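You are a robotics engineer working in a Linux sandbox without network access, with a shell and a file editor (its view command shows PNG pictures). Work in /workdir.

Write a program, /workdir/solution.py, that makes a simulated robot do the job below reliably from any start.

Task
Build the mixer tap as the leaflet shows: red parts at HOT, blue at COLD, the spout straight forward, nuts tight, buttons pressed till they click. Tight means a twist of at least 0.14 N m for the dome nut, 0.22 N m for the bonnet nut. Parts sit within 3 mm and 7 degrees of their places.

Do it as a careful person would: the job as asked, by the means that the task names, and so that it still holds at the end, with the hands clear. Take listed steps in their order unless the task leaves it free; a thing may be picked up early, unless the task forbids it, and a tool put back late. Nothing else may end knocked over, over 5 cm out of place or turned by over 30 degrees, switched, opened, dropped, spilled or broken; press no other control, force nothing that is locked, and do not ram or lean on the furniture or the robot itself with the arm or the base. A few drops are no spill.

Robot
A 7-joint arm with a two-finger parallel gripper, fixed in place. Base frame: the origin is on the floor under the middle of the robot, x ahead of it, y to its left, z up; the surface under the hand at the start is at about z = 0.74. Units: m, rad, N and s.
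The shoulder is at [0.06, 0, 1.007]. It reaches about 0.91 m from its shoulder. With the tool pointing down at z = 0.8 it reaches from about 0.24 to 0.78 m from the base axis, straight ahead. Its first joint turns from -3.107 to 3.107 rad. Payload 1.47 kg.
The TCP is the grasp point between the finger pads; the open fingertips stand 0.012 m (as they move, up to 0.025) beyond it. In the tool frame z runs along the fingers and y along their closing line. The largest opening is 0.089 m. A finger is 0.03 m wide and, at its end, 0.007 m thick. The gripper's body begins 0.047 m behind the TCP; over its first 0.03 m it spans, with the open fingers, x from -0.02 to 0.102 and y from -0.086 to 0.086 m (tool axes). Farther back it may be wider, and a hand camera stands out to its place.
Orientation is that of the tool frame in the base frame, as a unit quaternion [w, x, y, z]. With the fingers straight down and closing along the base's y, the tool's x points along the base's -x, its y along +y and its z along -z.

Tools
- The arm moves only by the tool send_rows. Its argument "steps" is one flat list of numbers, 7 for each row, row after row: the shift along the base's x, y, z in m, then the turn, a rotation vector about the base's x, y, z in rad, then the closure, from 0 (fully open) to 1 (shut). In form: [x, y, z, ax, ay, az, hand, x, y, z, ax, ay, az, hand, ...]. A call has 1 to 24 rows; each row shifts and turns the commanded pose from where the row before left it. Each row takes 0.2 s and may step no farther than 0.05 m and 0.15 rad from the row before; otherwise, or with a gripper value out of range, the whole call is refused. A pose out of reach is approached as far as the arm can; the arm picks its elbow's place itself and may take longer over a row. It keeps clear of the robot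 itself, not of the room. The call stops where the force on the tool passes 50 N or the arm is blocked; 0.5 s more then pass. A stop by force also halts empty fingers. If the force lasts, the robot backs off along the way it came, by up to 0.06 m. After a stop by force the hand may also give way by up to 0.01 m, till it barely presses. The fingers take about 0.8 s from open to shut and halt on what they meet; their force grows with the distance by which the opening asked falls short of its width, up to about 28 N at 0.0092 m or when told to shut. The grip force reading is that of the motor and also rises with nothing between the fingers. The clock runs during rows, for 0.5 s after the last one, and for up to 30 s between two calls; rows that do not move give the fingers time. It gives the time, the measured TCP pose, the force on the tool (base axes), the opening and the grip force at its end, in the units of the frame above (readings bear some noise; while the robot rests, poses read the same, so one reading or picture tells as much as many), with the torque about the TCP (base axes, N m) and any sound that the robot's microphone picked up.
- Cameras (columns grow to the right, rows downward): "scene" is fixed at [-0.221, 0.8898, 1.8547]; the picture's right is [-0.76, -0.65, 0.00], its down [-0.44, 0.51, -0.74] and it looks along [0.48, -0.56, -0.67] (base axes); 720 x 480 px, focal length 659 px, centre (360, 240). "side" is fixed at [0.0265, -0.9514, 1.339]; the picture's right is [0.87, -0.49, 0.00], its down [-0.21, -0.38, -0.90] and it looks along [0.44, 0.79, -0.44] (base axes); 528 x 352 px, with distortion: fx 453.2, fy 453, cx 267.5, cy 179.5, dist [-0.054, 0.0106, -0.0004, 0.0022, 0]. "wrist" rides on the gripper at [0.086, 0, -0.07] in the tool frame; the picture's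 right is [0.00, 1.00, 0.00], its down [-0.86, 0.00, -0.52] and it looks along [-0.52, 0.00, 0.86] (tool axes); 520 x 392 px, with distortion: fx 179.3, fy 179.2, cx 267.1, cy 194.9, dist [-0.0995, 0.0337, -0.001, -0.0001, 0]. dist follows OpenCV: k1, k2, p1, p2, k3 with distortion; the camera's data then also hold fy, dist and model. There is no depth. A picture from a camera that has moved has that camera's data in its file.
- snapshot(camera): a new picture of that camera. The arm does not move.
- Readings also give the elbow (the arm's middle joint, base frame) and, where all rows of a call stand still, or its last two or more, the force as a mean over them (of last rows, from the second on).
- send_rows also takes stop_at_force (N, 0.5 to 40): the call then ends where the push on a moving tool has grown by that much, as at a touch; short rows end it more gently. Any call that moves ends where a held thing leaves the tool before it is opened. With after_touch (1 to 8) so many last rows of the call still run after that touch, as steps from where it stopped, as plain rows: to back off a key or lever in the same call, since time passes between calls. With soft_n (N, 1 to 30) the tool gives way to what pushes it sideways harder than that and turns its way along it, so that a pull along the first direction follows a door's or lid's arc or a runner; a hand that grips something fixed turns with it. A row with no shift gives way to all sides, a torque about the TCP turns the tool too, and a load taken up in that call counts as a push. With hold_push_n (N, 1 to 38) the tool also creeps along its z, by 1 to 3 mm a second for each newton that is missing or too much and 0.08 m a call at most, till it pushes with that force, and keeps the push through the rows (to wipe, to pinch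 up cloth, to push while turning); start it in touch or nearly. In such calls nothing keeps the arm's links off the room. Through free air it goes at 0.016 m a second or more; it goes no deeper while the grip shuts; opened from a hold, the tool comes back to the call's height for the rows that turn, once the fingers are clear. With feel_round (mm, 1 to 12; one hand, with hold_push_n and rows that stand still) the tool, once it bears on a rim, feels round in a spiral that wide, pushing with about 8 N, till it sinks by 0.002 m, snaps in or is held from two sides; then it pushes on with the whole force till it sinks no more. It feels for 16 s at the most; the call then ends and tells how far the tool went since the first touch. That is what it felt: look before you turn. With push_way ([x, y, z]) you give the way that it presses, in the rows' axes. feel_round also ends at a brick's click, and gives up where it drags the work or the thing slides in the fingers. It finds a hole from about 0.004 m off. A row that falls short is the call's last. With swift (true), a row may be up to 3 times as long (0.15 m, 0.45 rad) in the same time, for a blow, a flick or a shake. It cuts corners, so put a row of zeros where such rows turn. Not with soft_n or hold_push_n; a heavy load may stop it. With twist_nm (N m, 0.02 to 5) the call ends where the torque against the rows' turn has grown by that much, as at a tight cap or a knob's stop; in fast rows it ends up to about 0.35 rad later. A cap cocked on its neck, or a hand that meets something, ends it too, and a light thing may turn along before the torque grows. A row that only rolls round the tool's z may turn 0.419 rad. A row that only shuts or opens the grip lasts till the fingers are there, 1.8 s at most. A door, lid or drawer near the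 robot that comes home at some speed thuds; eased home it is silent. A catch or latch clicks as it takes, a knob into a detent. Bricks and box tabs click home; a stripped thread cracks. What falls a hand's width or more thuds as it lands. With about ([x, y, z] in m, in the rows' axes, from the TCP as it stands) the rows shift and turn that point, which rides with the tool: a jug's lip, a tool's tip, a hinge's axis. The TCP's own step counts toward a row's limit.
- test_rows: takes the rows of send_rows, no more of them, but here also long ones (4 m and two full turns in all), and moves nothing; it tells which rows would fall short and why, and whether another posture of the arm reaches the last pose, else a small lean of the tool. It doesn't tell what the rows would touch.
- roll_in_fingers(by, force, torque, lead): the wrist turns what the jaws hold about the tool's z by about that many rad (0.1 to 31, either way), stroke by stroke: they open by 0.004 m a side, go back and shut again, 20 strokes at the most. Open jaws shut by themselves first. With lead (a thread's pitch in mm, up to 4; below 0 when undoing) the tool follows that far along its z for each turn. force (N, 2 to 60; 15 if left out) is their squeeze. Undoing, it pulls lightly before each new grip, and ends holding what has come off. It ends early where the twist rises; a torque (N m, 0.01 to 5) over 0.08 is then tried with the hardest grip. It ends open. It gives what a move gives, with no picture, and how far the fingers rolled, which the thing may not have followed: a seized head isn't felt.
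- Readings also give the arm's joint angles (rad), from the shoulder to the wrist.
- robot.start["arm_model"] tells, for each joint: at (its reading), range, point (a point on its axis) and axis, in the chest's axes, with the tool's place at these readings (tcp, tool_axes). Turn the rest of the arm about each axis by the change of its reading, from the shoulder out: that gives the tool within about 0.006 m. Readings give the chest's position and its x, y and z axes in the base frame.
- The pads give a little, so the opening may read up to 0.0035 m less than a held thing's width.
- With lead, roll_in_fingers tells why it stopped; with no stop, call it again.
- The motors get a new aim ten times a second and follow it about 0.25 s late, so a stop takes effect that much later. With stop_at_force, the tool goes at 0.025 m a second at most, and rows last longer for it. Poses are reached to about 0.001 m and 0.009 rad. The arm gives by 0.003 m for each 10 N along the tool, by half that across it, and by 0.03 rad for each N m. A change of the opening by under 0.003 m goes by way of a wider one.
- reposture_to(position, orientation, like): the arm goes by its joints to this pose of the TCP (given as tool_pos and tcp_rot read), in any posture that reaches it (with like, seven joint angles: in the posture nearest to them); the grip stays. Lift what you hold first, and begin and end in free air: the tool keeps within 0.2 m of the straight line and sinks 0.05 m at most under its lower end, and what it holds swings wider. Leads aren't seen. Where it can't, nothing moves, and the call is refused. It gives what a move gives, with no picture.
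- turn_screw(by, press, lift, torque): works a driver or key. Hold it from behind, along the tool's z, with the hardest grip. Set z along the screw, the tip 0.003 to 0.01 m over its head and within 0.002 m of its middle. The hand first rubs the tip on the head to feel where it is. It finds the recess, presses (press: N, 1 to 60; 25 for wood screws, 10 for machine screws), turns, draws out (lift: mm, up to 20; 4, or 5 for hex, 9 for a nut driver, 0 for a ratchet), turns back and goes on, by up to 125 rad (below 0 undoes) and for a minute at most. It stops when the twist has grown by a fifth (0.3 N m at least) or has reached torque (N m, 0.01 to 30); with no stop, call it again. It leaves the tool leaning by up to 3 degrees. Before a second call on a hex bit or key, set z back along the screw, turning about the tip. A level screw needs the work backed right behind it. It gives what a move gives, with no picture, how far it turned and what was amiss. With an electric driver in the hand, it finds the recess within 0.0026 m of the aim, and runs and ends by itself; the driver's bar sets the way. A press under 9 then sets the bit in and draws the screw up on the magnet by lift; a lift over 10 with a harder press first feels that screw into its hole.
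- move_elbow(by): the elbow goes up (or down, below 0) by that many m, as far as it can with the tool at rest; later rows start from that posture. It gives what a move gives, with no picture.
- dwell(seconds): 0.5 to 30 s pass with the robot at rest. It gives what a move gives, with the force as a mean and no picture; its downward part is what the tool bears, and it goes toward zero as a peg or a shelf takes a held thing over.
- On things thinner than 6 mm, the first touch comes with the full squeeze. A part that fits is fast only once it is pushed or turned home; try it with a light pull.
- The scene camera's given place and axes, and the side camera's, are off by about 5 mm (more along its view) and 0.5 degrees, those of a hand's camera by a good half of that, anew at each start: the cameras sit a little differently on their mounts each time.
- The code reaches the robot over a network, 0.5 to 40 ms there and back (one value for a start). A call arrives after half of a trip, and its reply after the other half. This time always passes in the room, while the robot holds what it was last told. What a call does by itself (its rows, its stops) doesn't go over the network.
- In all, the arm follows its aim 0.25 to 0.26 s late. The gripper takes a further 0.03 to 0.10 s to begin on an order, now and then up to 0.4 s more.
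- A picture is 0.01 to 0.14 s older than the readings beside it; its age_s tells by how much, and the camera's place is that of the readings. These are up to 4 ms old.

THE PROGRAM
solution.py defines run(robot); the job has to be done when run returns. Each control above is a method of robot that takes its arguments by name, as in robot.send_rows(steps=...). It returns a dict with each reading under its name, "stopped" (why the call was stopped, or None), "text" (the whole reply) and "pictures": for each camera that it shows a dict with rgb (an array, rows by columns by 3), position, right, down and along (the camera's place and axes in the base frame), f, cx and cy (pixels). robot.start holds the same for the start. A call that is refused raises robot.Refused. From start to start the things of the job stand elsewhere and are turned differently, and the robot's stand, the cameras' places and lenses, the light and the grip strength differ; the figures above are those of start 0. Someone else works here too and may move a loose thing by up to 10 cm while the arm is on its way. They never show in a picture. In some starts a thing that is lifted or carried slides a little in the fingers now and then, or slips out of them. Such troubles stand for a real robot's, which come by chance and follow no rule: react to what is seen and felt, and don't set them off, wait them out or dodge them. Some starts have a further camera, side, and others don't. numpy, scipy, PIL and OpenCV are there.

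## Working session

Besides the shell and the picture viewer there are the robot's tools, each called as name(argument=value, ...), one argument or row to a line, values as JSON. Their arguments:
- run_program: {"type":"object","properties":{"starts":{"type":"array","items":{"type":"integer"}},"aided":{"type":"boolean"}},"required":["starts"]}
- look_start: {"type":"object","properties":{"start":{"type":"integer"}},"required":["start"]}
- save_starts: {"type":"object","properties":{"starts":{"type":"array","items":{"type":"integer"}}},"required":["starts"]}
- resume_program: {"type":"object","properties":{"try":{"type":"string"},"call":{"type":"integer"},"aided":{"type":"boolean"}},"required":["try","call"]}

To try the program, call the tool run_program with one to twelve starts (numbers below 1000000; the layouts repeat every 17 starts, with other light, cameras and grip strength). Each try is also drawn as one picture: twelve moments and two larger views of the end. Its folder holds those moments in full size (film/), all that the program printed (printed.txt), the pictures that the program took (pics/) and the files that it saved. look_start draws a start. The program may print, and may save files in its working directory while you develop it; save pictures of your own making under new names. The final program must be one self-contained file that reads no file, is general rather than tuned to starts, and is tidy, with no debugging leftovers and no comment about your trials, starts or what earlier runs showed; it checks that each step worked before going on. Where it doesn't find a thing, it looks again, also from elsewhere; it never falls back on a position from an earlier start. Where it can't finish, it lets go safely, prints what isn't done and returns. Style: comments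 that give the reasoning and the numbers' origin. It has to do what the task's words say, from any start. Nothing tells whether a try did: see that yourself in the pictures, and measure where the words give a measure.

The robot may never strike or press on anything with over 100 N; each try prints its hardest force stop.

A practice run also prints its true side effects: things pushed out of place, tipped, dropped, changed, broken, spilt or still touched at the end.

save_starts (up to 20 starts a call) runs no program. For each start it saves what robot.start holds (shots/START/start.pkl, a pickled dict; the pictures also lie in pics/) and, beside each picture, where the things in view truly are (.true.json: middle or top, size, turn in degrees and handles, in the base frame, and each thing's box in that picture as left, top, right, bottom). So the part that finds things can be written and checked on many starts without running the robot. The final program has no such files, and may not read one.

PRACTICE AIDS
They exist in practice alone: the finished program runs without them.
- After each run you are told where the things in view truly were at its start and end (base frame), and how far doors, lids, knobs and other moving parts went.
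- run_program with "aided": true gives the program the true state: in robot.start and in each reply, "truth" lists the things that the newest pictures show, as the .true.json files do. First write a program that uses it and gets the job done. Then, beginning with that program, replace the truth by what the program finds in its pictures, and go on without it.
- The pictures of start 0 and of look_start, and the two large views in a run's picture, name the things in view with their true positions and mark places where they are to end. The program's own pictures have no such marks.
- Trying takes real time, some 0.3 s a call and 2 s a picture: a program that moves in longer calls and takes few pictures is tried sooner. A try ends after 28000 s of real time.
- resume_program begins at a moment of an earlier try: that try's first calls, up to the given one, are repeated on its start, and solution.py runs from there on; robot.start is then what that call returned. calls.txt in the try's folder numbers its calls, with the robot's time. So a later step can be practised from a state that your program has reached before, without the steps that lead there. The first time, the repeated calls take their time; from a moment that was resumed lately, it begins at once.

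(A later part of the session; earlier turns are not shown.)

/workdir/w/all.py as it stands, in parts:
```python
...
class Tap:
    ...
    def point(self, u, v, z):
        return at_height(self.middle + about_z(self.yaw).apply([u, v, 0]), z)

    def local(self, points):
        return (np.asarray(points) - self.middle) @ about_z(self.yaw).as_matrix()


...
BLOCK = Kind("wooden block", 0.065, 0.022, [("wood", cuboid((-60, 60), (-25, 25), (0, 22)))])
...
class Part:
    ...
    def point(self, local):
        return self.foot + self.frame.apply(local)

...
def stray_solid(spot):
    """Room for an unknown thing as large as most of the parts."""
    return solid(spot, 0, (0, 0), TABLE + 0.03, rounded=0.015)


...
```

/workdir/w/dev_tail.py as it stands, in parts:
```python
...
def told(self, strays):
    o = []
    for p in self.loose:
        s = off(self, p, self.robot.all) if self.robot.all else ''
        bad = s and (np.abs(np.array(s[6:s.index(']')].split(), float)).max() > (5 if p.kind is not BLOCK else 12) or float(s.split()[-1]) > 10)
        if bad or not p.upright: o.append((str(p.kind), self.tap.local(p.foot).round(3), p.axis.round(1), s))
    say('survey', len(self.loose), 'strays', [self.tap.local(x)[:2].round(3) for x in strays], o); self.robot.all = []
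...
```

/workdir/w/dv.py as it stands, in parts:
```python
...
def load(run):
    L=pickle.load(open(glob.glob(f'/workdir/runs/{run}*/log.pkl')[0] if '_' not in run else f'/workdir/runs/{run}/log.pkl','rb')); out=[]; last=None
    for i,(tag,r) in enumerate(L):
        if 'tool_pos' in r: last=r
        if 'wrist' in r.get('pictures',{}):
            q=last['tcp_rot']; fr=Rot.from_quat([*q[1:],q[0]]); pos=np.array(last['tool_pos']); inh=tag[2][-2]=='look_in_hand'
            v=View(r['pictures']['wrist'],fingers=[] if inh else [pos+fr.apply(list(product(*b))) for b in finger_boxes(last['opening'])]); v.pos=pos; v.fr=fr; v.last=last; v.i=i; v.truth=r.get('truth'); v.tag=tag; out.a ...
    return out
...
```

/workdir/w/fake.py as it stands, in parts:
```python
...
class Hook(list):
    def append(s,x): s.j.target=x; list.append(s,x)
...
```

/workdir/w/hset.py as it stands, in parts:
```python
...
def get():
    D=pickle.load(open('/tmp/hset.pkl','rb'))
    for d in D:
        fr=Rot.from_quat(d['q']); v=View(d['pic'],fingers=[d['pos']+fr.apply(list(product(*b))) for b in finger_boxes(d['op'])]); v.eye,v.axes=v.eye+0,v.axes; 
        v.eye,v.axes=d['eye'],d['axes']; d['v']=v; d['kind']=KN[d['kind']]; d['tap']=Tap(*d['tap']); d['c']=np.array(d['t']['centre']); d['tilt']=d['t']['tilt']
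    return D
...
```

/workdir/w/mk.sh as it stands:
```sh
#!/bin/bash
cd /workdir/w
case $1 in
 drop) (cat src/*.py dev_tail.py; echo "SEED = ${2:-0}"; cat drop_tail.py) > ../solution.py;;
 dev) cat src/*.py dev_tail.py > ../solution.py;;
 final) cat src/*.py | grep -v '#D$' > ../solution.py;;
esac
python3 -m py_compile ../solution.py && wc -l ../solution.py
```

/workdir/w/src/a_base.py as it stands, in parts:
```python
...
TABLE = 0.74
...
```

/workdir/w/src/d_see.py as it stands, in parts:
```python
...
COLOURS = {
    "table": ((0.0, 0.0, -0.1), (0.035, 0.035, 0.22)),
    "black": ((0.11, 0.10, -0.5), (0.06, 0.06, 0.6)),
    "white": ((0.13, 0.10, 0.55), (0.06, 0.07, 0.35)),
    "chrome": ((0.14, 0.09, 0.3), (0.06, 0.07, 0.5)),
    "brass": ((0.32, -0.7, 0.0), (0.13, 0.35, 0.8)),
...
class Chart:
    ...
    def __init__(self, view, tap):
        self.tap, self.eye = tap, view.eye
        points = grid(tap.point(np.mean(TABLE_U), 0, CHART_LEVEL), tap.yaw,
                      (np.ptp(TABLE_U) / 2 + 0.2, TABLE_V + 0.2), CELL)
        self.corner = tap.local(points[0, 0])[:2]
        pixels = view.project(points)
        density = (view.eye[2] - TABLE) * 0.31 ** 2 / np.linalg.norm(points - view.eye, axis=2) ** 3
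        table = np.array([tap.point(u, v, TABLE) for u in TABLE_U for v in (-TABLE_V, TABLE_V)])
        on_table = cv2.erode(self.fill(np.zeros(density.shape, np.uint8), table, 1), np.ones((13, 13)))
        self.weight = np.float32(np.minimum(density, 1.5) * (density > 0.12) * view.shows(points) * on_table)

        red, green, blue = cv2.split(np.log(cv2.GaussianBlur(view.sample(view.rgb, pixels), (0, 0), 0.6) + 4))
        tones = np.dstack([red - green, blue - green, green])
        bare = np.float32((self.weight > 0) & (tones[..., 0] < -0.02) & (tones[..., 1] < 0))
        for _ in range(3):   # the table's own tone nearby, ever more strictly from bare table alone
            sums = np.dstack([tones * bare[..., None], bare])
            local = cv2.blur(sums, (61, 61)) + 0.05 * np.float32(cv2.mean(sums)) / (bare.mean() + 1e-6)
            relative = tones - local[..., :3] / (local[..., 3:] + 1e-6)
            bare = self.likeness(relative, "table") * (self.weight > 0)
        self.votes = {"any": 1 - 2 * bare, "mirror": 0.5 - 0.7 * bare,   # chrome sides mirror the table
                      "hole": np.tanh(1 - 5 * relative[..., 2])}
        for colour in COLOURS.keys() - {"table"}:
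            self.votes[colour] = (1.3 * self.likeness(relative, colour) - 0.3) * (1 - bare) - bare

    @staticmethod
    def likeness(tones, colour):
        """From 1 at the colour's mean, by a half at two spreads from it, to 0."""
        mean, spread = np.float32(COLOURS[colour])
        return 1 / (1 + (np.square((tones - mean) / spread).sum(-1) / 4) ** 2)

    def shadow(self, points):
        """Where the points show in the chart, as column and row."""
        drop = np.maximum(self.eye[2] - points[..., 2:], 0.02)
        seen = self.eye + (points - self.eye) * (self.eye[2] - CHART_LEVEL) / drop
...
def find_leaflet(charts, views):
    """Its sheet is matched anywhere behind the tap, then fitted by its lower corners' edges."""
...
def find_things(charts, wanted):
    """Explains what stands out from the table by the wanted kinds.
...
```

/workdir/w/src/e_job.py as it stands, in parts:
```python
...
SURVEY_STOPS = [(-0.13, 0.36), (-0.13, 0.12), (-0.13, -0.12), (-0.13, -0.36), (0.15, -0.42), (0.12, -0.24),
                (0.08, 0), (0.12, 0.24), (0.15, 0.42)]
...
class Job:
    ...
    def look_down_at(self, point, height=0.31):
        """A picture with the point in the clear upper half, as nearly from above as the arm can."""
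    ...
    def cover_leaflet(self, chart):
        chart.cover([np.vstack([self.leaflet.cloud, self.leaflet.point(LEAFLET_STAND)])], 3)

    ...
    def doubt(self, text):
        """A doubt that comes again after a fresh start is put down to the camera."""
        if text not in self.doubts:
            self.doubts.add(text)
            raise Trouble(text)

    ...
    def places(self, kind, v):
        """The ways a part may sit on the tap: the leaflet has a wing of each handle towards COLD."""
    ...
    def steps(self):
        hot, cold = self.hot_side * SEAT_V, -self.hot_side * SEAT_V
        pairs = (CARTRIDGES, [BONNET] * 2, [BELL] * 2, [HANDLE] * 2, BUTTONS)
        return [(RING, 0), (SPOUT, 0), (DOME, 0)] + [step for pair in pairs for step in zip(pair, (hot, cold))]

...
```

```bash
cd /workdir/w; sed -n 1,300p src/e_job.py
```

```text
# ---------------------------------------------------------------------------------------------
# The job
# ---------------------------------------------------------------------------------------------

@dataclass(frozen=True)
class Thread:
    turn: float    # from resting on the thread to tight
    twist: float   # a good half more than the task asks for, in N m
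    seat: float    # height of the nut's foot when it is tight


PITCH = 0.0015
THREADS = {DOME: Thread(37.5, 0.24, 0.861), BONNET: Thread(19.0, 0.34, 0.824)}
# Nothing loose is taller than a cartridge, so above this the hand is safe from what was moved.
OVER_LOOSE_PARTS = TABLE + 0.074
CLEAR_HEIGHT = 0.955   # with the TCP there, the fingertips are 0.04 over the finished tap
TRAVEL_ROOM = 0.015
SLIDE_ROOM = 0.025   # a part may have slid down the pads by nearly this much
# Along u and v; from these places each part of the table is seen steeply at least twice.
SURVEY_STOPS = [(-0.13, 0.36), (-0.13, 0.12), (-0.13, -0.12), (-0.13, -0.36), (0.15, -0.42), (0.12, -0.24),
                (0.08, 0), (0.12, 0.24), (0.15, 0.42)]
TRIES = 8


class Job:
    def __init__(self, robot):
        self.robot, self.arm = robot, Arm(robot)
        self.mount = np.zeros(6)
        self.tap, self.leaflet, self.hot_side = None, None, 1
        self.fixed = []    # solids of the tap and the wall
        self.strays = []   # solids of what stands out from the table but is nothing known
        self.loose = []    # things on the table
        self.fitted = []   # parts on the tap
        self.held = None   # the Grasp in force
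        self.at_hand = None    # the kind of part that the hand last went for
        self.doubts = set()
        self.tumbled = set()   # kinds that gave trouble, and so may no longer stand on their feet

    # ----- moving -----

    def solids(self, but=None):
        things = [self.leaflet, *self.loose, *self.fitted]
        return self.fixed + self.strays + [s for thing in things if thing is not but for s in thing.solids]

    def go(self, point, frame):
        """Goes there by the lowest way that keeps the hand and what it holds clear of everything."""
        arm = self.arm
        opening = self.held.width if self.held else max(arm.opening, FULL_OPENING * (1 - arm.closure))
        skin = hand_skin(round(opening, 3))
        if self.held:
            skin = np.vstack([skin, self.held.in_tool().skin()])
        solids = self.solids() + [solid(point, 0, (2, 2), OVER_LOOSE_PARTS)]
        lowest = max(arm.aim[2], point[2])
        for height in (None, *np.arange(lowest, max(lowest, 1.05) + 0.01, 0.015)):
            legs = arm.path(point, frame, height)
            if all(clearance(p + f.apply(skin), solids) >= TRAVEL_ROOM for p, f in legs[1]):
                return arm.follow(legs)
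        raise Trouble("there is no free way for the hand")

    def travel(self, point, frame):
        """The elbow drifts aside as the hand rolls, until a joint would come to its end. So the empty
        hand first goes high over the tap, if need be, where the arm's posture can be put right."""
        joints = self.arm.reading["joint angles"]
        leaning = frame.apply(UP)[2] > -0.7
        if not self.held and (abs(joints[2]) > (0.5 if leaning else 1.0) or abs(joints[4]) > 2):
            high = self.tap.point(-0.05, 0, 1.05)
            with suppress(Trouble):   # with the wrist flipped over it gets only part of the way
                self.go(high, tool_frame(azimuth(high)))
            say('elbow', self.arm.reading['joint angles'], self.arm.position)  #D
            self.arm.repose(high, tool_frame(azimuth(high)))
            say('  ->', self.arm.reading['joint angles'], self.arm.position - high)  #D
        self.go(point, frame)

    # ----- looking -----

    def view_of(self, picture):
        arm = self.arm
        return View(picture, self.mount, [] if self.held else [
            arm.position + arm.frame.apply(list(product(*box))) for box in finger_boxes(arm.opening)])

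    def look(self):
        return self.view_of(self.robot.snapshot(camera="wrist")["pictures"]["wrist"])

    def look_down_at(self, point, height=0.31):
        """A picture with the point in the clear upper half, as nearly from above as the arm can."""
        for lean in sorted(np.arange(-0.3, 1.05, 0.1), key=lambda lean: abs(lean - 0.21)):
            frame = tool_frame(azimuth(point), lean)
            eye = at_height(point, TABLE + height) - height * np.tan(lean - 0.2) * heading(azimuth(point))
            place = eye - frame.apply([0.086, 0, -0.07])
            if reachable(place, frame) and clearance(
                    place + frame.apply(hand_skin(FULL_OPENING)), self.solids()) > TRAVEL_ROOM:
                self.arm.set_opening(FULL_OPENING)
                self.travel(place, frame)
                return self.look()
        return None

    def find_tap(self):
        """Finds the tap body, calibrates the hand's camera on it and reads where HOT is."""
        pictures = self.robot.start["pictures"]
        guesses = [spot_board(View(pictures["scene"])), spot_board(self.view_of(pictures["wrist"]))]
        for _ in range(3):
            rough = max(guesses, key=lambda guess: guess[0])[1]
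            side = np.sign(self.arm.roll)
            # First from the front, for the labels; then from close above with the hand rolled.
            self.arm.follow(self.arm.path(rough.point(-0.12, 0, 0.98),
                                          tool_frame(azimuth(rough.middle) - side * 2.6)))
            views = [self.look()]
            for roll in (-1.5, 0, 1.5):
                self.arm.follow(self.arm.path(rough.point(0, 0, 0.92), tool_frame(rough.yaw + side * roll)))
                views.append(self.look())
            guesses = [spot_board(view) for view in views[1:]]
            tap, mount, share = fit_tap(views, max(guesses, key=lambda guess: guess[0])[1])
            say('tap', tap, mount * 1e3, share, read_hot_side(tap, views[0]))  #D
            if share > 0.7:   # a true fit has 0.85 or more
                self.tap, self.mount, self.fixed = tap, mount, tap_solids(tap)
                self.hot_side = read_hot_side(tap, views[0])
                self.leaflet = standing(LEAFLET, tap.point(0.1, 0, TABLE), tap.yaw)   # as near as it may be
                return views
        raise Trouble("the tap body was not found")

    def chart(self, view):
        chart = Chart(view, self.tap)
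        chart.cover(tap_clouds(self.tap) + [points for part in self.fitted for _, points in part.pieces()], 2)
        return chart

    def cover_leaflet(self, chart):
        chart.cover([np.vstack([self.leaflet.cloud, self.leaflet.point(LEAFLET_STAND)])], 3)

    def survey(self, views=()):
        """Finds everything on the table; if a part is missing, it looks again from other places."""
        wanted = [kind for kind, _ in self.steps()[len(self.fitted):]] + [BLOCK]
        views = list(views)
        for scale, height in ((1, 0.31), (1.35, 0.27), (0.65, 0.27)):
            for u, v in SURVEY_STOPS[::1 if self.tap.local(self.arm.aim)[1] > 0 else -1]:
                if view := self.look_down_at(self.tap.point(scale * u, scale * v, TABLE), height):
                    views.append(view)
            charts = [self.chart(view) for view in views]
            self.leaflet = find_leaflet(charts, views) or self.leaflet
            for chart in charts:
                self.cover_leaflet(chart)
            self.loose, strays = find_things(charts, wanted)
            self.strays = [stray_solid(spot) for spot in strays]
            self.told(strays)  #D
            if sum(thing.kind is not BLOCK for thing in self.loose) == len(wanted) - 1:
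                return

    def doubt(self, text):
        """A doubt that comes again after a fresh start is put down to the camera."""
        if text not in self.doubts:
            self.doubts.add(text)
            raise Trouble(text)

    def look_closely(self, part):
        """From just over a part: its exact place, and the solids of anything new round it."""
        view = self.look()
        chart = self.chart(view)
        self.cover_leaflet(chart)
        chart.cover([points for other in self.loose if other is not part for _, points in other.pieces()], 4)
        if part.kind in self.tumbled or not part.upright:
            _, share, found = match(find_pose(part, chart, view), [chart], 0)
        else:
            _, share, found = match(part, [chart], 0.03)
        say('close', part.kind, 'lying' * int(part.lying), 'share %.2f' % share, (1e3 * (found.foot - part.foot)).round(1))  #D
        if share < 0.05:   # bare table gives -1
            raise Trouble(f"the {part.kind} is not where it was")
        found, share = fit_on_table(found, view)
        say('   fit %.2f' % share, (1e3 * (found.foot - part.foot)).round(1), found.axis.round(1), self.off(found))  #D
        if share < 0.4:   # true fits have 0.5 or more
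            self.doubt(f"the {part.kind} does not look as it should")
        chart.cover([points for _, points in found.pieces()], 4)
        return found, [stray_solid(spot) for spot in spots([chart], 0.5)]

    def look_in_hand(self):
        """Small slides between the pads are lost in the picture's error; fitting feels those out."""
        arm = self.arm
        part = self.held.in_tool().moved(arm.position, arm.frame)
        seen, share = fit_in_hand(part, self.look(), arm.position + arm.frame.apply(0.02 * UP), arm.frame)
        slide = arm.frame.inv().apply(seen.foot - part.foot)
        say('in hand', part.kind, (1e3 * slide).round(1), '%.2f' % share, self.off(part))  #D
        if share > 0.4 and (abs(slide[0]) > 0.004 or slide[2] > 0.005):
            self.doubt(f"the {part.kind} has slid in the fingers")

    # ----- taking and putting down -----

    def take(self, part, choose):
        """Looks at the part from over it and takes it with the grasp that `choose(part)` gives."""
        arm, grasp, self.at_hand = self.arm, choose(part), part.kind
        for _ in range(3):
            if grasp is None:
                raise Trouble(f"the hand has no room at the {part.kind}")
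            arm.set_opening(grasp.opening)
            self.travel(grasp.backed(HOVER), grasp.frame)
            seen, strays = self.look_closely(part)
            self.loose[self.loose.index(part)] = seen
            if seen.axis @ part.axis < 0.9 or level_gap(seen.foot, part.foot) > 0.012:
                return False   # that calls for another plan
            part, planned = seen, min(grasp.room(self.solids(but=seen)), ENOUGH_ROOM)
            grasp = min(grasps(part, grasp.lean, grasp.exact),
                        key=lambda g: (g.frame * grasp.frame.inv()).magnitude())
            if grasp.room(self.solids(but=part)) > planned - 0.002:
                break
            grasp = choose(part)
        else:
            raise Trouble(f"no hold on the {part.kind} stayed free")
        if grasp.room(strays) < 0:
            self.doubt(f"something new is beside the {part.kind}")
        # Down to just over the part, then feeling the way: it may have been moved since the look.
        over = part.cloud[:, 2].max() - grasp.point[2] + 0.036
        arm.follow(arm.path(grasp.backed(over + 0.008), grasp.frame))
        arm.feel(grasp.backed(over) - arm.aim)
        arm.follow(arm.path(grasp.backed(over), grasp.frame))
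        arm.feel(grasp.point - arm.aim)
        if np.linalg.norm(arm.position - grasp.point) > 0.004:
            arm.shift(grasp.backed(HOVER) - grasp.point)
            raise Trouble(f"a finger met something at the {part.kind}")
        arm.grip(0)
        say('grip', part.kind, arm.opening, arm.reading['grasp_force'], ((arm.position - grasp.point) * 1e3).round(1))  #D
        if abs(arm.opening - grasp.width) > 0.0045:
            arm.grip(grasp.opening)
            arm.shift(grasp.backed(HOVER) - grasp.point)
            raise Trouble(f"the fingers did not find the {part.kind}")
        # The pads centre it along their closing line; the other ways it is where the tool found it.
        closing = grasp.frame.apply([0, 1, 0])
        error = arm.position - grasp.point
        self.held = replace(grasp, point=grasp.point + error - closing * (closing @ error))
        self.loose.remove(part)
        if abs(grasp.lean) > 0.1:
            arm.shift(0.025 * UP)
            arm.shift(grasp.backed(HOVER / 2) - grasp.point)
        return True

    def let_go(self):
        self.arm.grip(self.held.opening)
        self.held = None

    def foot_height(self):
        """Of the part in the hand."""
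        return self.arm.position[2] + self.arm.frame.apply(self.held.in_tool().foot)[2]

    def put_down(self, part):
        """Sets what is held on the table, to stand or lie as `part` does."""
        arm, there = self.arm, self.held.carried_to(part)
        self.travel(there.point + SLIDE_ROOM * UP, there.frame)
        arm.feel(-(SLIDE_ROOM + 0.008) * UP, 3)
        say('put', part.kind, 'above %.1f' % (1e3 * (arm.position - there.point)[2]), self.tap.local(part.foot).round(3), part.axis.round(1))  #D
        self.let_go()
        self.loose.append(settled(part))
        arm.shift(0.002 * UP + there.backed(HOVER) - there.point)

    # ----- getting a part ready -----

    def places(self, kind, v):
        """The ways a part may sit on the tap: the leaflet has a wing of each handle towards COLD."""
        if kind is SPOUT:
            yaws = [np.pi]
        elif kind is HANDLE:
            yaws = np.radians([0, 120, 240]) - self.hot_side * np.pi / 2
        else:
            yaws = np.radians(np.arange(0, 360, 10))
        return [standing(kind, self.tap.point(0, v, kind.rest), self.tap.yaw + yaw) for yaw in yaws]

    def finished_solids(self, but):
        """What will be in the way once the whole tap is built."""
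        built = [self.places(kind, v)[0] for kind, v in self.steps()]
        return self.solids(but) + [s for part in built for s in part.solids]

    def free_place(self, grasp, frame):
        """The nearest place to put the part, turned as `frame`, so that the next hold is easy."""
        part, solids = grasp.part, self.finished_solids(but=grasp.part)
        places = grid(self.tap.point(-0.06, 0, TABLE), self.tap.yaw, (0.17, 0.5), 0.035).reshape(-1, 3)
        for place in sorted(places, key=lambda place: level_gap(place, part.foot)):
            if level_gap(place, SHOULDER) > 0.66 or clearance(place + 0.005 * UP, solids) < 0.05:
                continue
            for turn in sorted(np.radians(np.arange(-180, 180, 20)), key=abs):
                there = resting(part.kind, place, about_z(turn + azimuth(place) - azimuth(part.foot)) * frame)
                # After a turn the fingers may stand out under a small part; it then drops a few mm.
                there = there.moved(max(0.0, TABLE - grasp.carried_to(there).lowest()) * UP, Rot.identity())
                u, v, _ = self.tap.local(there.skin()).T
                if (u.min() > TABLE_U[0] + 0.04 and abs(v).max() < TABLE_V - 0.06
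                        and there.cloud[:, 2].min() < TABLE + 0.012 and clearance(there.skin(), solids) > 0.025
                        and grasp.carried_to(there).room(solids) > AMPLE_ROOM):
                    later = next_grasp(settled(there), solids)
                    if later and later.room(solids) > AMPLE_ROOM:
                        return there
        return None

    def move_to_free_place(self, part):
        """Brings a part one step nearer to being ready: within reach, into the open, or upright."""
        def choose(part, least=-0.001):   # at the worst a finger may brush what is beside it
            solids = self.solids(but=part)
            return (not part.upright and next_grasp(part, solids)) or any_grasp(part, solids, least)

        if not choose(part, ENOUGH_ROOM):   # a neighbour may have to make way first
            for other in sorted(self.loose, key=lambda other: level_gap(other.foot, part.foot))[1:5]:
                if other.kind is not BLOCK and choose(other, ENOUGH_ROOM) and any_grasp(
                        part, [s for s in self.solids(but=part) if s not in other.solids]):
                    part = other
                    break
        say('== move', part.kind, self.tap.local(part.foot).round(3), part.axis.round(1))  #D
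        if self.take(part, choose):
```

```bash
cd /workdir/w; sed -n 300,570p src/e_job.py; cat dev_tail.py drop_tail.py
```

```text
        if self.take(part, choose):
            grasp = self.held
            for frame in (grasp.righted(), grasp.part.frame):
                if frame and (there := self.free_place(grasp, frame)):
                    return self.put_down(there)
            self.put_down(grasp.part)

    def clear_the_way(self):
        """Moves what the finished tap, and its spout above all, would leave no room to take."""
        for _ in range(len(self.loose)):
            waiting = [part for part in self.loose if part.kind not in (RING, SPOUT, BLOCK)
                       and abs(self.tap.local(part.foot)[1]) < 0.2 and not any(
                g.room(self.finished_solids(but=part)) > 2 * ENOUGH_ROOM for g in grasps(part, 0.0, True))]
            if not waiting:
                return
            self.move_to_free_place(waiting[0])

    def fetch(self, kind, v):
        """Ends with such a part in the hand, upright and held from straight above."""
        for _ in range(16):
            parts = sorted((part for part in self.loose if part.kind is kind),
                           key=lambda part: level_gap(part.foot, self.tap.point(0, v, 0)))
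            if not parts:
                raise Trouble(f"no {kind} was found")
            ready = [part for part in parts if part.upright and next_grasp(part, self.solids(but=part))]
            if not ready:
                self.move_to_free_place(parts[0])
            elif self.take(ready[0], lambda part: next_grasp(part, self.solids(but=part))):
                return
        raise Trouble(f"the {kind} could not be brought to hand")

    # ----- fitting -----

    def lower_onto(self, place):
        """Lowers the held part onto the tap, trying round if it catches on top.

        Returns whether it came to rest at the right height; if not, it is well on but binds.
        """
        arm, kind = self.arm, place.kind
        clear = max(kind.catch, STEM_TOP if kind in (BONNET, BELL) else POST_TOP if kind in (RING, SPOUT) else 0)
        there = self.held.carried_to(place)
        self.travel(there.point + (clear + SLIDE_ROOM - kind.rest) * UP, there.frame)
        self.look_in_hand()
        arm.feel((0.006 - SLIDE_ROOM) * UP, kind.push)
        # It is least sure how the part sits along the pads, so that way is tried first.
        for x, y in [(0, 0), (0, 0), (1.2, 0), (-1.2, 0), (0, 1), (0, -1), (2.4, 0), (-2.4, 0), (1.5, 1.2),
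                     (-1.5, -1.2), (1.5, -1.2), (-1.5, 1.2), (3.6, 0), (-3.6, 0)]:
            aim = there.point + there.frame.apply([0.001 * x, 0.001 * y, 0])
            arm.shift(at_height(aim - arm.position, 0))
            for push in (kind.push, 1.5 * kind.push, 2 * kind.push):
                touched = arm.feel((kind.rest - 0.008 - self.foot_height()) * UP, push)
                height = self.foot_height()
                say('lower', kind, (x, y), push, 'above rest %.1f' % (1e3 * (height - kind.rest)), 'err', ((arm.position - aim) * 1e3).round(1)[:2], arm.reading['ft_force'], arm.heard)  #D
                if height < kind.rest + 0.002:
                    return touched
                if height > kind.catch - 0.002:
                    break
            else:
                return False
            arm.shift(0.004 * UP)
        raise Trouble(f"the {kind} would not go on")

    def press_home(self, place):
        """Presses on a part's top with the fingertips. Returns by how much it then sits too high."""
        arm, kind = self.arm, place.kind
        # The fingers pass on both sides of the post or the stem.
        gap = 0.028 if kind in (RING, SPOUT) else 0.014 if kind in (BONNET, BELL, HANDLE) else 0.002
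        seated = place.point(kind.height * UP) + tip_length(gap) * UP
        start = max(kind.catch + kind.height, POST_TOP) + 0.035
        arm.shift((start - arm.aim[2]) * UP)
        arm.set_opening(gap)
        arm.shift(at_height(seated - arm.aim, 0), 0.01)
        arm.grip(gap)
        arm.feel(seated - 0.005 * UP - arm.position, 2 * kind.push)
        excess = arm.position[2] - seated[2]
        say('pressed', kind, '%.1f' % (1e3 * excess), arm.heard)  #D
        arm.shift((start - arm.aim[2]) * UP)
        return excess

    def take_again(self, grasp, excess=0.0):
        """Takes hold of a part on the tap that sits too high by `excess`."""
        arm = self.arm
        arm.grip(grasp.opening)
        arm.shift(at_height(grasp.point - arm.aim, 0), 0.01)
        arm.feel(grasp.point + excess * UP - arm.position)
        arm.grip(0)
        self.held = grasp

    def turn_nut(self, angle, per_row, twist):
        """Turns clockwise and follows the thread down. Returns the turn and if it was stopped."""
        arm, count = self.arm, int(np.ceil(angle / per_row))
        before, step = arm.roll, angle / count
        stopped = arm.send([[0, 0, -PITCH * step / (2 * np.pi), 0, 0, -step]] * count, twist_nm=twist)
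        say('turn', '%.2f of %.2f' % (arm.roll - before, angle), bool(stopped), arm.reading['moment'], arm.reading['ft_force'], arm.reading['grasp_force'], arm.position[2], arm.heard)  #D
        return arm.roll - before, bool(stopped)

    def wind_back(self, axis, squeeze):
        """Takes a new hold on the nut with the wrist's whole range to turn."""
        arm, width = self.arm, self.held.width
        arm.grip(width + 0.008)
        count = int(np.ceil((arm.roll + ROLL_LIMIT) / 0.41))
        if count > 0:
            arm.send([[0, 0, 0, 0, 0, (arm.roll + ROLL_LIMIT) / count]] * count)
        arm.follow(arm.path(at_height(axis, arm.aim[2]), tool_frame(face_of(arm.aim_frame))))
        arm.grip(width - 0.0092 * squeeze if squeeze < 1 else 0)

    def tighten(self, thread):
        """Turns on slowly with the full grip. Returns the turn and whether the nut is tight."""
        arm, before = self.arm, self.arm.roll
        if not self.turn_nut(1.5, 0.1, 0.6 * thread.twist)[1]:
            return arm.roll - before, False
        # A stop tells only by how much the twist grew, so the last bit is read step by step.
        # Where the pads slip, they catch again on the nut's next flat.
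        for _ in range(40):
            arm.send([[0, 0, 0, 0, 0, -0.03]])
            say('twist', arm.reading['moment'][2], arm.heard)  #D
            if arm.reading["moment"][2] >= thread.twist:
                return arm.roll - before, True
        return arm.roll - before, False

    def screw_down(self, place):
        """Runs the nut down with a light grip, which can't strip it, then tightens it.

        The pads may slip, so the wrist may turn farther than the nut needs, but never less far.
        """
        arm, thread, turned, tight = self.arm, THREADS[place.kind], 0.0, False
        arm.shift(-0.0005 * UP)
        while turned < thread.turn + 25 and not tight:
            turn, met = self.turn_nut(ROLL_LIMIT - arm.roll, 0.41, 0.12)
            turned += turn
            if met or turned > thread.turn + 7:
                self.wind_back(place.foot, 1)
                turn, tight = self.tighten(thread)
                turned += turn
                say('tightened', place.kind, turned, tight)  #D
            if not tight:
                self.wind_back(place.foot, 0.6)
        if not tight or turned < thread.turn - 6:   # a turn short is 1.5 mm too high
            self.unscrew()
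            raise Trouble(f"the {place.kind} " + ("went on askew" if tight else "did not get tight"))

    def unscrew(self):
        """Ends with the nut off its thread and in the fingers."""
        for _ in range(3):
            self.arm.take_over(self.robot.roll_in_fingers(by=-20, force=28, lead=-1000 * PITCH))
            say('unscrew', self.arm.reading['text'])  #D
            if self.arm.opening < self.held.width + 0.002:
                break
        self.arm.grip(0)

    def fit(self, kind, v):
        """One step of the leaflet."""
        arm = self.arm
        say('== fit', kind, v)  #D
        self.fetch(kind, v)
        solids = self.solids()
        choices = [self.held.carried_to(place) for place in self.places(kind, v)]
        if kind in THREADS:   # with the wrist wound back, ready to turn
            grasp = min((g for g in choices if reachable(g.point, g.frame)),
                        key=lambda g: wrap(azimuth(g.point) - face_of(g.frame)))
        else:
            grasp = best_grasp(choices, solids) or max(choices, key=lambda g: g.room(solids))
        place, arm.heard = grasp.part, ""

        def clicked():
            return kind not in BUTTONS or arm.heard.rfind("snap") > arm.heard.rfind("pop")

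        try:
            home = self.lower_onto(place) and clicked()
        except Slip:
            if level_gap(arm.position, grasp.point) > 0.01:
                raise
            home = False   # it may have fallen into its place
        if not home:
            self.let_go()
            excess = self.press_home(place)
            if excess < -0.003:
                raise Trouble(f"the {kind} is not in its place")
            if excess > 0.0025 or not clicked():
                self.take_again(grasp, excess)
                raise Trouble(f"the {kind} sticks")
            if kind in THREADS:
                self.take_again(grasp)
        if kind in THREADS:
            self.screw_down(place)
            place = standing(kind, at_height(place.foot, THREADS[kind].seat))
        if self.held:
            self.let_go()
        self.fitted.append(place)
        arm.shift((CLEAR_HEIGHT - arm.aim[2]) * UP)
        say('released', arm.heard)  #D

    def straighten_spout(self):
        """Tightening drags the spout along; fingers that close on the tube bring it back."""
        arm = self.arm
        arm.set_opening(0.07)
        self.travel(self.tap.point(-0.11, 0, 0.92), tool_frame(self.tap.yaw))
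        touched = arm.feel((0.872 - arm.aim[2]) * UP)
        if not touched:
            arm.grip(SPOUT.width - 0.003)
        found = abs(arm.opening - SPOUT.width) < 0.002
        say('straighten', arm.opening, arm.reading['ft_force'])  #D
        arm.grip(0.035 if found else 0.07)
        arm.shift((CLEAR_HEIGHT - arm.aim[2]) * UP)
        if not found:
            raise Trouble("the spout is not where it should be")

    def steps(self):
        hot, cold = self.hot_side * SEAT_V, -self.hot_side * SEAT_V
        pairs = (CARTRIDGES, [BONNET] * 2, [BELL] * 2, [HANDLE] * 2, BUTTONS)
        return [(RING, 0), (SPOUT, 0), (DOME, 0)] + [step for pair in pairs for step in zip(pair, (hot, cold))]

    # ----- the whole job -----

    def empty_hand(self):
        """Puts down what is still held, unless that is fast on the tap."""
        arm = self.arm
        if self.held and arm.opening > self.held.width - 0.005:
            if not arm.feel(max(0.001, STEM_TOP + 0.01 - self.foot_height()) * UP, 25):
                return self.put_down(self.free_place(self.held, self.held.part.frame) or self.held.part)
            self.let_go()
        self.held = None

    def insist(self, action, *arguments):
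        """After each trouble it frees the hand and looks how things lie now, then tries again."""
        self.doubts.clear()
        for attempt in range(TRIES):
            try:
                if attempt:
                    self.empty_hand()
                    self.survey()
                return action(*arguments)
            except (Trouble, self.robot.Refused) as trouble:
                print(f"Trouble: {trouble}")
                say('TROUBLE', trouble, self.arm.heard)  #D
                self.tumbled.add(self.at_hand)
                last = trouble
        raise Trouble(str(last))

    def build(self):
        self.insist(self.survey, self.find_tap())
        self.insist(self.clear_the_way)
        for kind, v in self.steps():
            self.insist(self.fit, kind, v)
            if kind is DOME:
                self.insist(self.straighten_spout)
        self.insist(self.straighten_spout)   # the hand has since worked close by it

    def give_up(self):
        """Sets down what is held, if need be straight below, and takes the open hand away."""
        arm = self.arm
        with suppress(Trouble, self.robot.Refused):
            self.empty_hand()
        with suppress(Trouble, self.robot.Refused):
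            if self.held:
                arm.feel((TABLE - arm.position[2]) * UP, 3)
                self.let_go()
            arm.feel(max(0.001, CLEAR_HEIGHT - arm.position[2]) * UP)


def run(robot):
    job = Job(robot)
    try:
        job.build()
        print("The tap is built.")
    except (Trouble, robot.Refused) as trouble:
        job.give_up()
        left = [str(kind) for kind, _ in job.steps()[len(job.fitted):]]
        print(f"Stopped: {trouble}. Not done: {', '.join(left) or 'setting the spout straight'}.")

# ---- development only ----
import pickle, time, traceback
np.set_printoptions(suppress=True, linewidth=200, precision=4, legacy='1.25')
LOG = []
def say(*a):
    print('[%d]' % len(LOG), *a, file=open('dbg.txt', 'a'))
class Proxy:
    def __init__(s, r): s.r = r; s.start = r.start; s.Refused = r.Refused; s.truth = r.start.get('truth'); s.last = r.start; s.all = []
    def __getattr__(s, name):
        def call(**k):
            r = getattr(s.r, name)(**k)
            who = [f.name for f in traceback.extract_stack()[-4:-1]]
            LOG.append(((name, {a: b for a, b in k.items() if a != 'steps'}, who), r))
            if 'pictures' in r and r['pictures']: s.truth = r.get('truth'); s.all = [t for t in s.all if not any(u['name'] == t['name'] and level_gap(u['centre'], t['centre']) < .004 for u in s.truth)] + (s.truth or [])
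            if 'tool_pos' in r: s.last = r
            t = r['text']
            if 'heard' in t or 'out of reach' in t or (r.get('stopped') and not k.keys() & {'stop_at_force', 'twist_nm'}):
                say('  NOTE', who, [l[:90] for l in t.split('\n') if l.startswith(('heard', 'stopped')) or 'reach' in l])
            return r
        return call
WORD = {RING: 'bear', SPOUT: 'spout', DOME: 'dome', BONNET: 'bonn', BELL: 'bell', HANDLE: 'handle', BLOCK: 'block', **dict.fromkeys(CARTRIDGES, 'cartr'), **dict.fromkeys(BUTTONS, 'butt')}
def off(self, part, truth=None):
    T = [t for t in (truth or self.robot.truth or []) if WORD[part.kind] in t['name']]
    if not T: return ''
    def e(t):
        c = np.array(t['centre']); m = part.point([.0712, 0, .0235] if part.kind is SPOUT else [0, 0, part.kind.height / 2])
        if part.kind is HANDLE and not part.lying: c = c - .0056 * heading(np.radians(t['yaw']))
        return c - m
    t = min(T, key=lambda t: np.linalg.norm(e(t)))
    return 'TRUE %s tilt %s' % ((1e3 * (self.arm.frame.inv().apply(e(t)) if truth is None else e(t))).round(1), t['tilt'])
def told(self, strays):
    o = []
    for p in self.loose:
        s = off(self, p, self.robot.all) if self.robot.all else ''
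        bad = s and (np.abs(np.array(s[6:s.index(']')].split(), float)).max() > (5 if p.kind is not BLOCK else 12) or float(s.split()[-1]) > 10)
        if bad or not p.upright: o.append((str(p.kind), self.tap.local(p.foot).round(3), p.axis.round(1), s))
    say('survey', len(self.loose), 'strays', [self.tap.local(x)[:2].round(3) for x in strays], o); self.robot.all = []
Job.off = off; Job.told = told
_run = run
def run(robot):
    t0 = time.time(); p = Proxy(robot)
    try: _run(p)
    except Exception: say(traceback.format_exc()); raise
    finally:
        say('END time', p.last['time'], 'wall', time.time() - t0); pickle.dump(LOG, open('log.pkl', 'wb'))

# inject drops during carries
_follow = Arm.follow; DROP = dict(left=4, rng=None, job=None)
def follow(self, legs):
    job = DROP['job']
    if DROP['rng'] is None: DROP['rng'] = np.random.default_rng(int(abs(self.robot.start['joint angles'][0]) * 1e4) + SEED)
    rng = DROP['rng']; poses = [p for leg in legs for p in leg]
    if job and job.held and self.closure == 1 and DROP['left'] and len(poses) > 7 and job.held.part.kind not in job.tumbled and rng.random() < .33:
        n = rng.integers(3, len(poses)); DROP['left'] -= 1
        _follow(self, [poses[:n - 1]])
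        self.set_opening(job.held.width + .02); _follow(self, [poses[n - 2:n + 2]]); self.set_opening(0); self.send(np.zeros((3, 6)))
        say('DROPPED', job.held.part.kind, job.tap.local(poses[n - 1][0]).round(3))
        raise Slip('dropped on purpose')
    return _follow(self, legs)
Arm.follow = follow
_init = Job.__init__
def init(self, robot): _init(self, robot); DROP['job'] = self
Job.__init__ = init
```

```bash
cd /workdir/runs; ls -d 025_*; for s in 18 20; do d=025_start$s; echo "## $d"; ls $d; tail -5 $d/printed.txt; tail -4 $d/calls.txt | cut -c1-200; wc -l $d/calls.txt; ls $d/pics | wc -l; done; for d in 02[0-5]_*; do echo $d $(wc -l < $d/calls.txt) $(ls $d/pics 2>/dev/null | wc -l); done | sort -k2 -n | tail -8
```

```text
025_start14
025_start18
025_start20
025_start22
025_start23
025_start28
## 025_start18
calls.txt
dbg.txt
film
film.png
pics
printed.txt
solution.py
Trouble: the spout is not in its place
Trouble: no spout was found
191 328.4 s send_rows
192 328.6 s snapshot
193 330.7 s send_rows
194 331.5 s snapshot
194 025_start18/calls.txt
150
## 025_start20
calls.txt
dbg.txt
film
film.png
pics
printed.txt
solution.py
Trouble: dropped on purpose
Trouble: no bearing ring was found
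143 254.1 s send_rows
144 254.1 s snapshot
145 255.2 s send_rows
146 255.2 s snapshot
146 025_start20/calls.txt
142
024_start20 307 132
024_start22 318 138
024_start14 324 144
024_start15 325 152
025_start14 348 212
025_start23 456 420
025_start22 482 288
025_start28 599 260
```

```bash
cd /workdir/runs; grep -l "left the tool" */dbg.txt | tr '\n' ' '; echo; cat > /tmp/sl.py <<'E'
import pickle,glob,re,numpy as np,sys
for f in sorted(glob.glob('*/dbg.txt')):
    t=open(f).read()
    if 'left the tool' not in t: continue
    d=f.split('/')[0]
    try: L=pickle.load(open(d+'/log.pkl','rb'))
    except Exception as e: print(d,'nolog'); continue
    grips=[(int(m.group(1)),m.group(2)) for m in re.finditer(r'\[(\d+)\] grip ([a-z ]+)',t)]
    for i,(c,r) in enumerate(L):
        if 'left the tool' in (r.get('stopped') or ''):
            g=[x for x in grips if x[0]<=i]
            if not g: continue
            k=len(g); g=g[-1]; r0=L[g[0]-1][1]
            print(d,'grip#',k,g[1],'dt %.1f'%(r['time']-r0['time']),'calls',i-g[0]+1,'moved',np.round(np.array(r['tool_pos'])-r0['tool_pos'],3),c[2][-2:], [l[:60] for l in r['text'].split('\n') if l.startswith(('heard','stopped'))][:1])
    del L
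E
python3 /tmp/sl.py
```

```text
008_start0/dbg.txt 016_start27/dbg.txt 016_start28/dbg.txt 016_start29/dbg.txt 016_start32/dbg.txt 018_start16/dbg.txt 018_start20/dbg.txt 018_start27/dbg.txt 018_start32/dbg.txt 021_start15/dbg.txt 022_start15/dbg.txt 024_start15/dbg.txt 025_start28/dbg.txt 
016_start27 grip# 9 bonnet nut  dt 2.0 calls 1 moved [0.001 0.008 0.169] ['follow', 'send'] ['stopped in row 8: the held thing left the tool; the commande']
016_start28 grip# 12 handle  dt 2.0 calls 1 moved [-0.035  0.045  0.174] ['follow', 'send'] ['stopped in row 8: the held thing left the tool; the commande']
016_start29 grip# 5 dome nut  dt 2.2 calls 1 moved [0.018 0.017 0.159] ['follow', 'send'] ['heard: thud']
016_start32 grip# 7 red cartridge  dt 2.6 calls 1 moved [ 0.151 -0.026  0.12 ] ['follow', 'send'] ['heard: thud']
018_start16 grip# 15 blue button  dt 4.2 calls 1 moved [ 0.104 -0.456  0.168] ['follow', 'send'] ['heard: thud']
018_start20 grip# 6 red cartridge  dt 17.0 calls 13 moved [-0.116 -0.099  0.117] ['shift', 'send'] ['stopped in row 1: the held thing left the tool; the commande']
018_start27 grip# 1 bearing ring  dt 4.0 calls 1 moved [0.161 0.131 0.156] ['follow', 'send'] ['heard: thud']
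018_start27 grip# 10 bell cover  dt 2.0 calls 1 moved [0.001 0.029 0.17 ] ['follow', 'send'] ['stopped in row 8: the held thing left the tool; the commande']
018_start32 grip# 4 spout  dt 2.6 calls 3 moved [-0.011 -0.006  0.102] ['follow', 'send'] ['stopped in row 3: the held thing left the tool; the commande']
018_start32 grip# 17 handle  dt 2.9 calls 1 moved [-0.066  0.2    0.169] ['follow', 'send'] ['heard: thud']
021_start15 grip# 8 blue cartridge  dt 1.8 calls 2 moved [ 0.001 -0.001  0.098] ['follow', 'send'] ['stopped in row 1: the held thing left the tool; the commande']
022_start15 grip# 1 dome nut  dt 7.5 calls 3 moved [-0.046 -0.064  0.063] ['follow', 'send'] ['stopped in row 23: the held thing left the tool; the command']
024_start15 grip# 10 handle  dt 1.8 calls 1 moved [ 0.    -0.001  0.1  ] ['follow', 'send'] ['stopped in row 7: the held thing left the tool; the commande']
025_start28 grip# 1 bonnet nut  dt 2.2 calls 1 moved [-0.006  0.008  0.098] ['follow', 'send'] ['stopped in row 7: the held thing left the tool; the commande']
025_start28 grip# 17 handle  dt 5.8 calls 3 moved [-0.002 -0.     0.025] ['follow', 'send'] ['stopped in row 7: the held thing left the tool; the commande']
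025_start28 grip# 19 handle  dt 2.6 calls 2 moved [ 0.001 -0.036  0.052] ['shift', 'send'] ['stopped in row 1: the held thing left the tool; the commande']
```

```bash
cd /workdir/runs; echo 18; grep -n "" 025_start18/dbg.txt | sed -E 's/ +/ /g' | tail -22 | cut -c1-220; echo 23; grep -n "" 025_start23/dbg.txt | sed -E 's/ +/ /g' | grep -B12 -A6 "not in its place" | cut -c1-220
```

```text
18
25:[66] put spout above 0.0 [ 0.01 -0.28 0.74] [0. 0. 1.]
26:[69] elbow [-0.283, 0.199, 1.119, 1.688, -0.188, 1.368, 0.129] [0.4391 0.338 1.0491]
27:[70] -> [0.731, 0.099, 0.0, 1.682, 0.0, 1.358, -0.003] [-0.0002 0.0001 0.0001]
28:[72] close spout share 0.62 [0. 0. 0.]
29:[72] fit 0.59 [ 0.8 -0.3 0. ] [0. 0. 1.] TRUE [-0.6 0.7 0.5] tilt 0
30:[77] grip spout 0.0161 27.7 [ 0.1 -1.4 2.2]
31:[80] DROPPED spout [-0.041 0. 0.931]
32:[85] pressed spout -4.6 
33:[86] TROUBLE the spout is not in its place 
34:[104] leaflet 0.92338496 0.4953271028037383 [0.1862 0.0158 0.74 ] 0.6744451678288468
35:[104] survey 12 strays [array([-0.11 , -0.078])] []
36:[122] leaflet 0.92518485 0.45471349353049906 [0.1857 0.0159 0.74 ] 0.5364174410586977
37:[122] survey 12 strays [array([-0.11, -0.08])] []
38:[140] leaflet 0.92163986 0.46184738955823296 [0.1866 0.0148 0.74 ] 0.4042261192960219
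39:[140] survey 12 strays [array([-0.11 , -0.078])] []
40:[140] == fit spout 0
41:[140] TROUBLE no spout was found 
42:[158] leaflet 0.92124647 0.5214723926380368 [0.1865 0.015 0.74 ] 0.5469583871584685
43:[158] survey 12 strays [array([-0.108, -0.078])] []
44:[176] leaflet 0.92244446 0.489945155393053 [0.1862 0.0143 0.74 ] 0.5436664041054671
45:[176] survey 12 strays [array([-0.11, -0.08])] []
46:[194] leaflet 0.92314637 0.5192563081009296 [0.1866 0.0144 0.74 ] 0.39303936872689615
23
14:[43] fit 0.71 [-1.8 -0.9 0. ] [0. 0. 1.] TRUE [-0.3 2.3 0.5] tilt 0
15:[48] grip spout 0.0156 27.7 [0.8 1.2 0.3]
16:[50] in hand spout [-1. -0. 1.1] 0.73 TRUE [-0.7 0.1 -0.1] tilt 1
17:[53] lower spout (0, 0) 5 above rest -0.3 err [ 0.7 -0. ] [-1.7, 1.9, 0.1] 
18:[55] released 
19:[55] == fit dome nut 0
20:[57] close dome nut share 0.62 [ 2.8 -0. 0. ]
21:[57] fit 0.66 [ 1.3 -0.1 0. ] [0. 0. 1.] TRUE [ 0.3 -0.5 0.5] tilt 0
22:[62] grip dome nut 0.0306 27.7 [-0. -0.1 0.4]
23:[65] NOTE ['go', 'follow', 'send'] ['heard: thud, thud']
24:[65] DROPPED dome nut [-0.022 -0.003 0.928]
25:[70] pressed dome nut -4.9 heard: thud, thud
26:[71] TROUBLE the dome nut is not in its place heard: thud, thud
27:[89] leaflet 0.92446095 0.5087209302325582 [0.1662 0.0042 0.74 ] 3.342222907657589
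28:[89] survey 11 strays [] []
29:[107] leaflet 0.9297579 0.49552772808586765 [0.166 0.0055 0.74 ] 3.4209206309157003
30:[107] survey 11 strays [] []
31:[125] leaflet 0.9259582 0.5222929936305732 [0.1669 0.0059 0.74 ] 3.5355401317415587
32:[125] survey 11 strays [] []
```

```bash
cd /workdir/w; cp -r src src_v4; python3 - <<'E'
import re
p='src/d_see.py'; s=open(p).read()
old=s[s.index('        self.votes = {"any"'):s.index('    @staticmethod\n    def likeness')]
new='''        votes = {"any": 1 - 2 * bare, "mirror": 0.5 - 0.7 * bare,   # chrome sides mirror the table
                 "hole": np.tanh(1 - 5 * relative[..., 2])}
        for colour in COLOURS.keys() - {"table"}:
            votes[colour] = (1.3 * self.likeness(relative, colour) - 0.3) * (1 - bare) - bare
        self.votes = {colour: np.float16(image) for colour, image in votes.items()}

'''
s=s.replace(old,new); open(p,'w').write(s)
p='src/e_job.py'; s=open(p).read()
old=s[s.index('    def survey(self'):s.index('    def doubt(self')]
new='''    def take_stock(self, views):
        """Finds everything on the table; returns whether all the parts still wanted are there."""
        wanted = [kind for kind, _ in self.steps()[len(self.fitted):]] + [BLOCK]
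        charts = [self.chart(view) for view in views]
        self.leaflet = find_leaflet(charts, views) or self.leaflet
        for chart in charts:
            self.cover_leaflet(chart)
        self.loose, strays = find_things(charts, wanted)
        self.strays = [stray_solid(spot) for spot in strays]
        self.told(strays)  #D
        return sum(thing.kind is not BLOCK for thing in self.loose) == len(wanted) - 1

    def survey(self, views=()):
        """Looks over the whole table; if a part is missing, it looks again from other places."""
        for scale, height in ((1, 0.31), (1.35, 0.27), (0.65, 0.27)):
            views = list(views)[-len(SURVEY_STOPS):]
            for u, v in SURVEY_STOPS[::1 if self.tap.local(self.arm.aim)[1] > 0 else -1]:
                if view := self.look_down_at(self.tap.point(scale * u, scale * v, TABLE), height):
                    views.append(view)
            if self.take_stock(views):
                return

'''
s=s.replace(old,new); open(p,'w').write(s)
E
sed -i "s/say('END time', p.last\['time'\], 'wall', time.time() - t0)/import resource; say('END time', p.last['time'], 'wall', time.time() - t0, 'MB', resource.getrusage(0).ru_maxrss \/\/ 1024)/" dev_tail.py; grep -n END dev_tail.py; bash mk.sh dev; free -m
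```

```text
46:        import resource; say('END time', p.last['time'], 'wall', time.time() - t0, 'MB', resource.getrusage(0).ru_maxrss // 1024); pickle.dump(LOG, open('log.pkl', 'wb'))
1845 ../solution.py
               total        used        free      shared  buff/cache   available
Mem:            3984         332        3213          13         663        3652
Swap:              0           0           0
```

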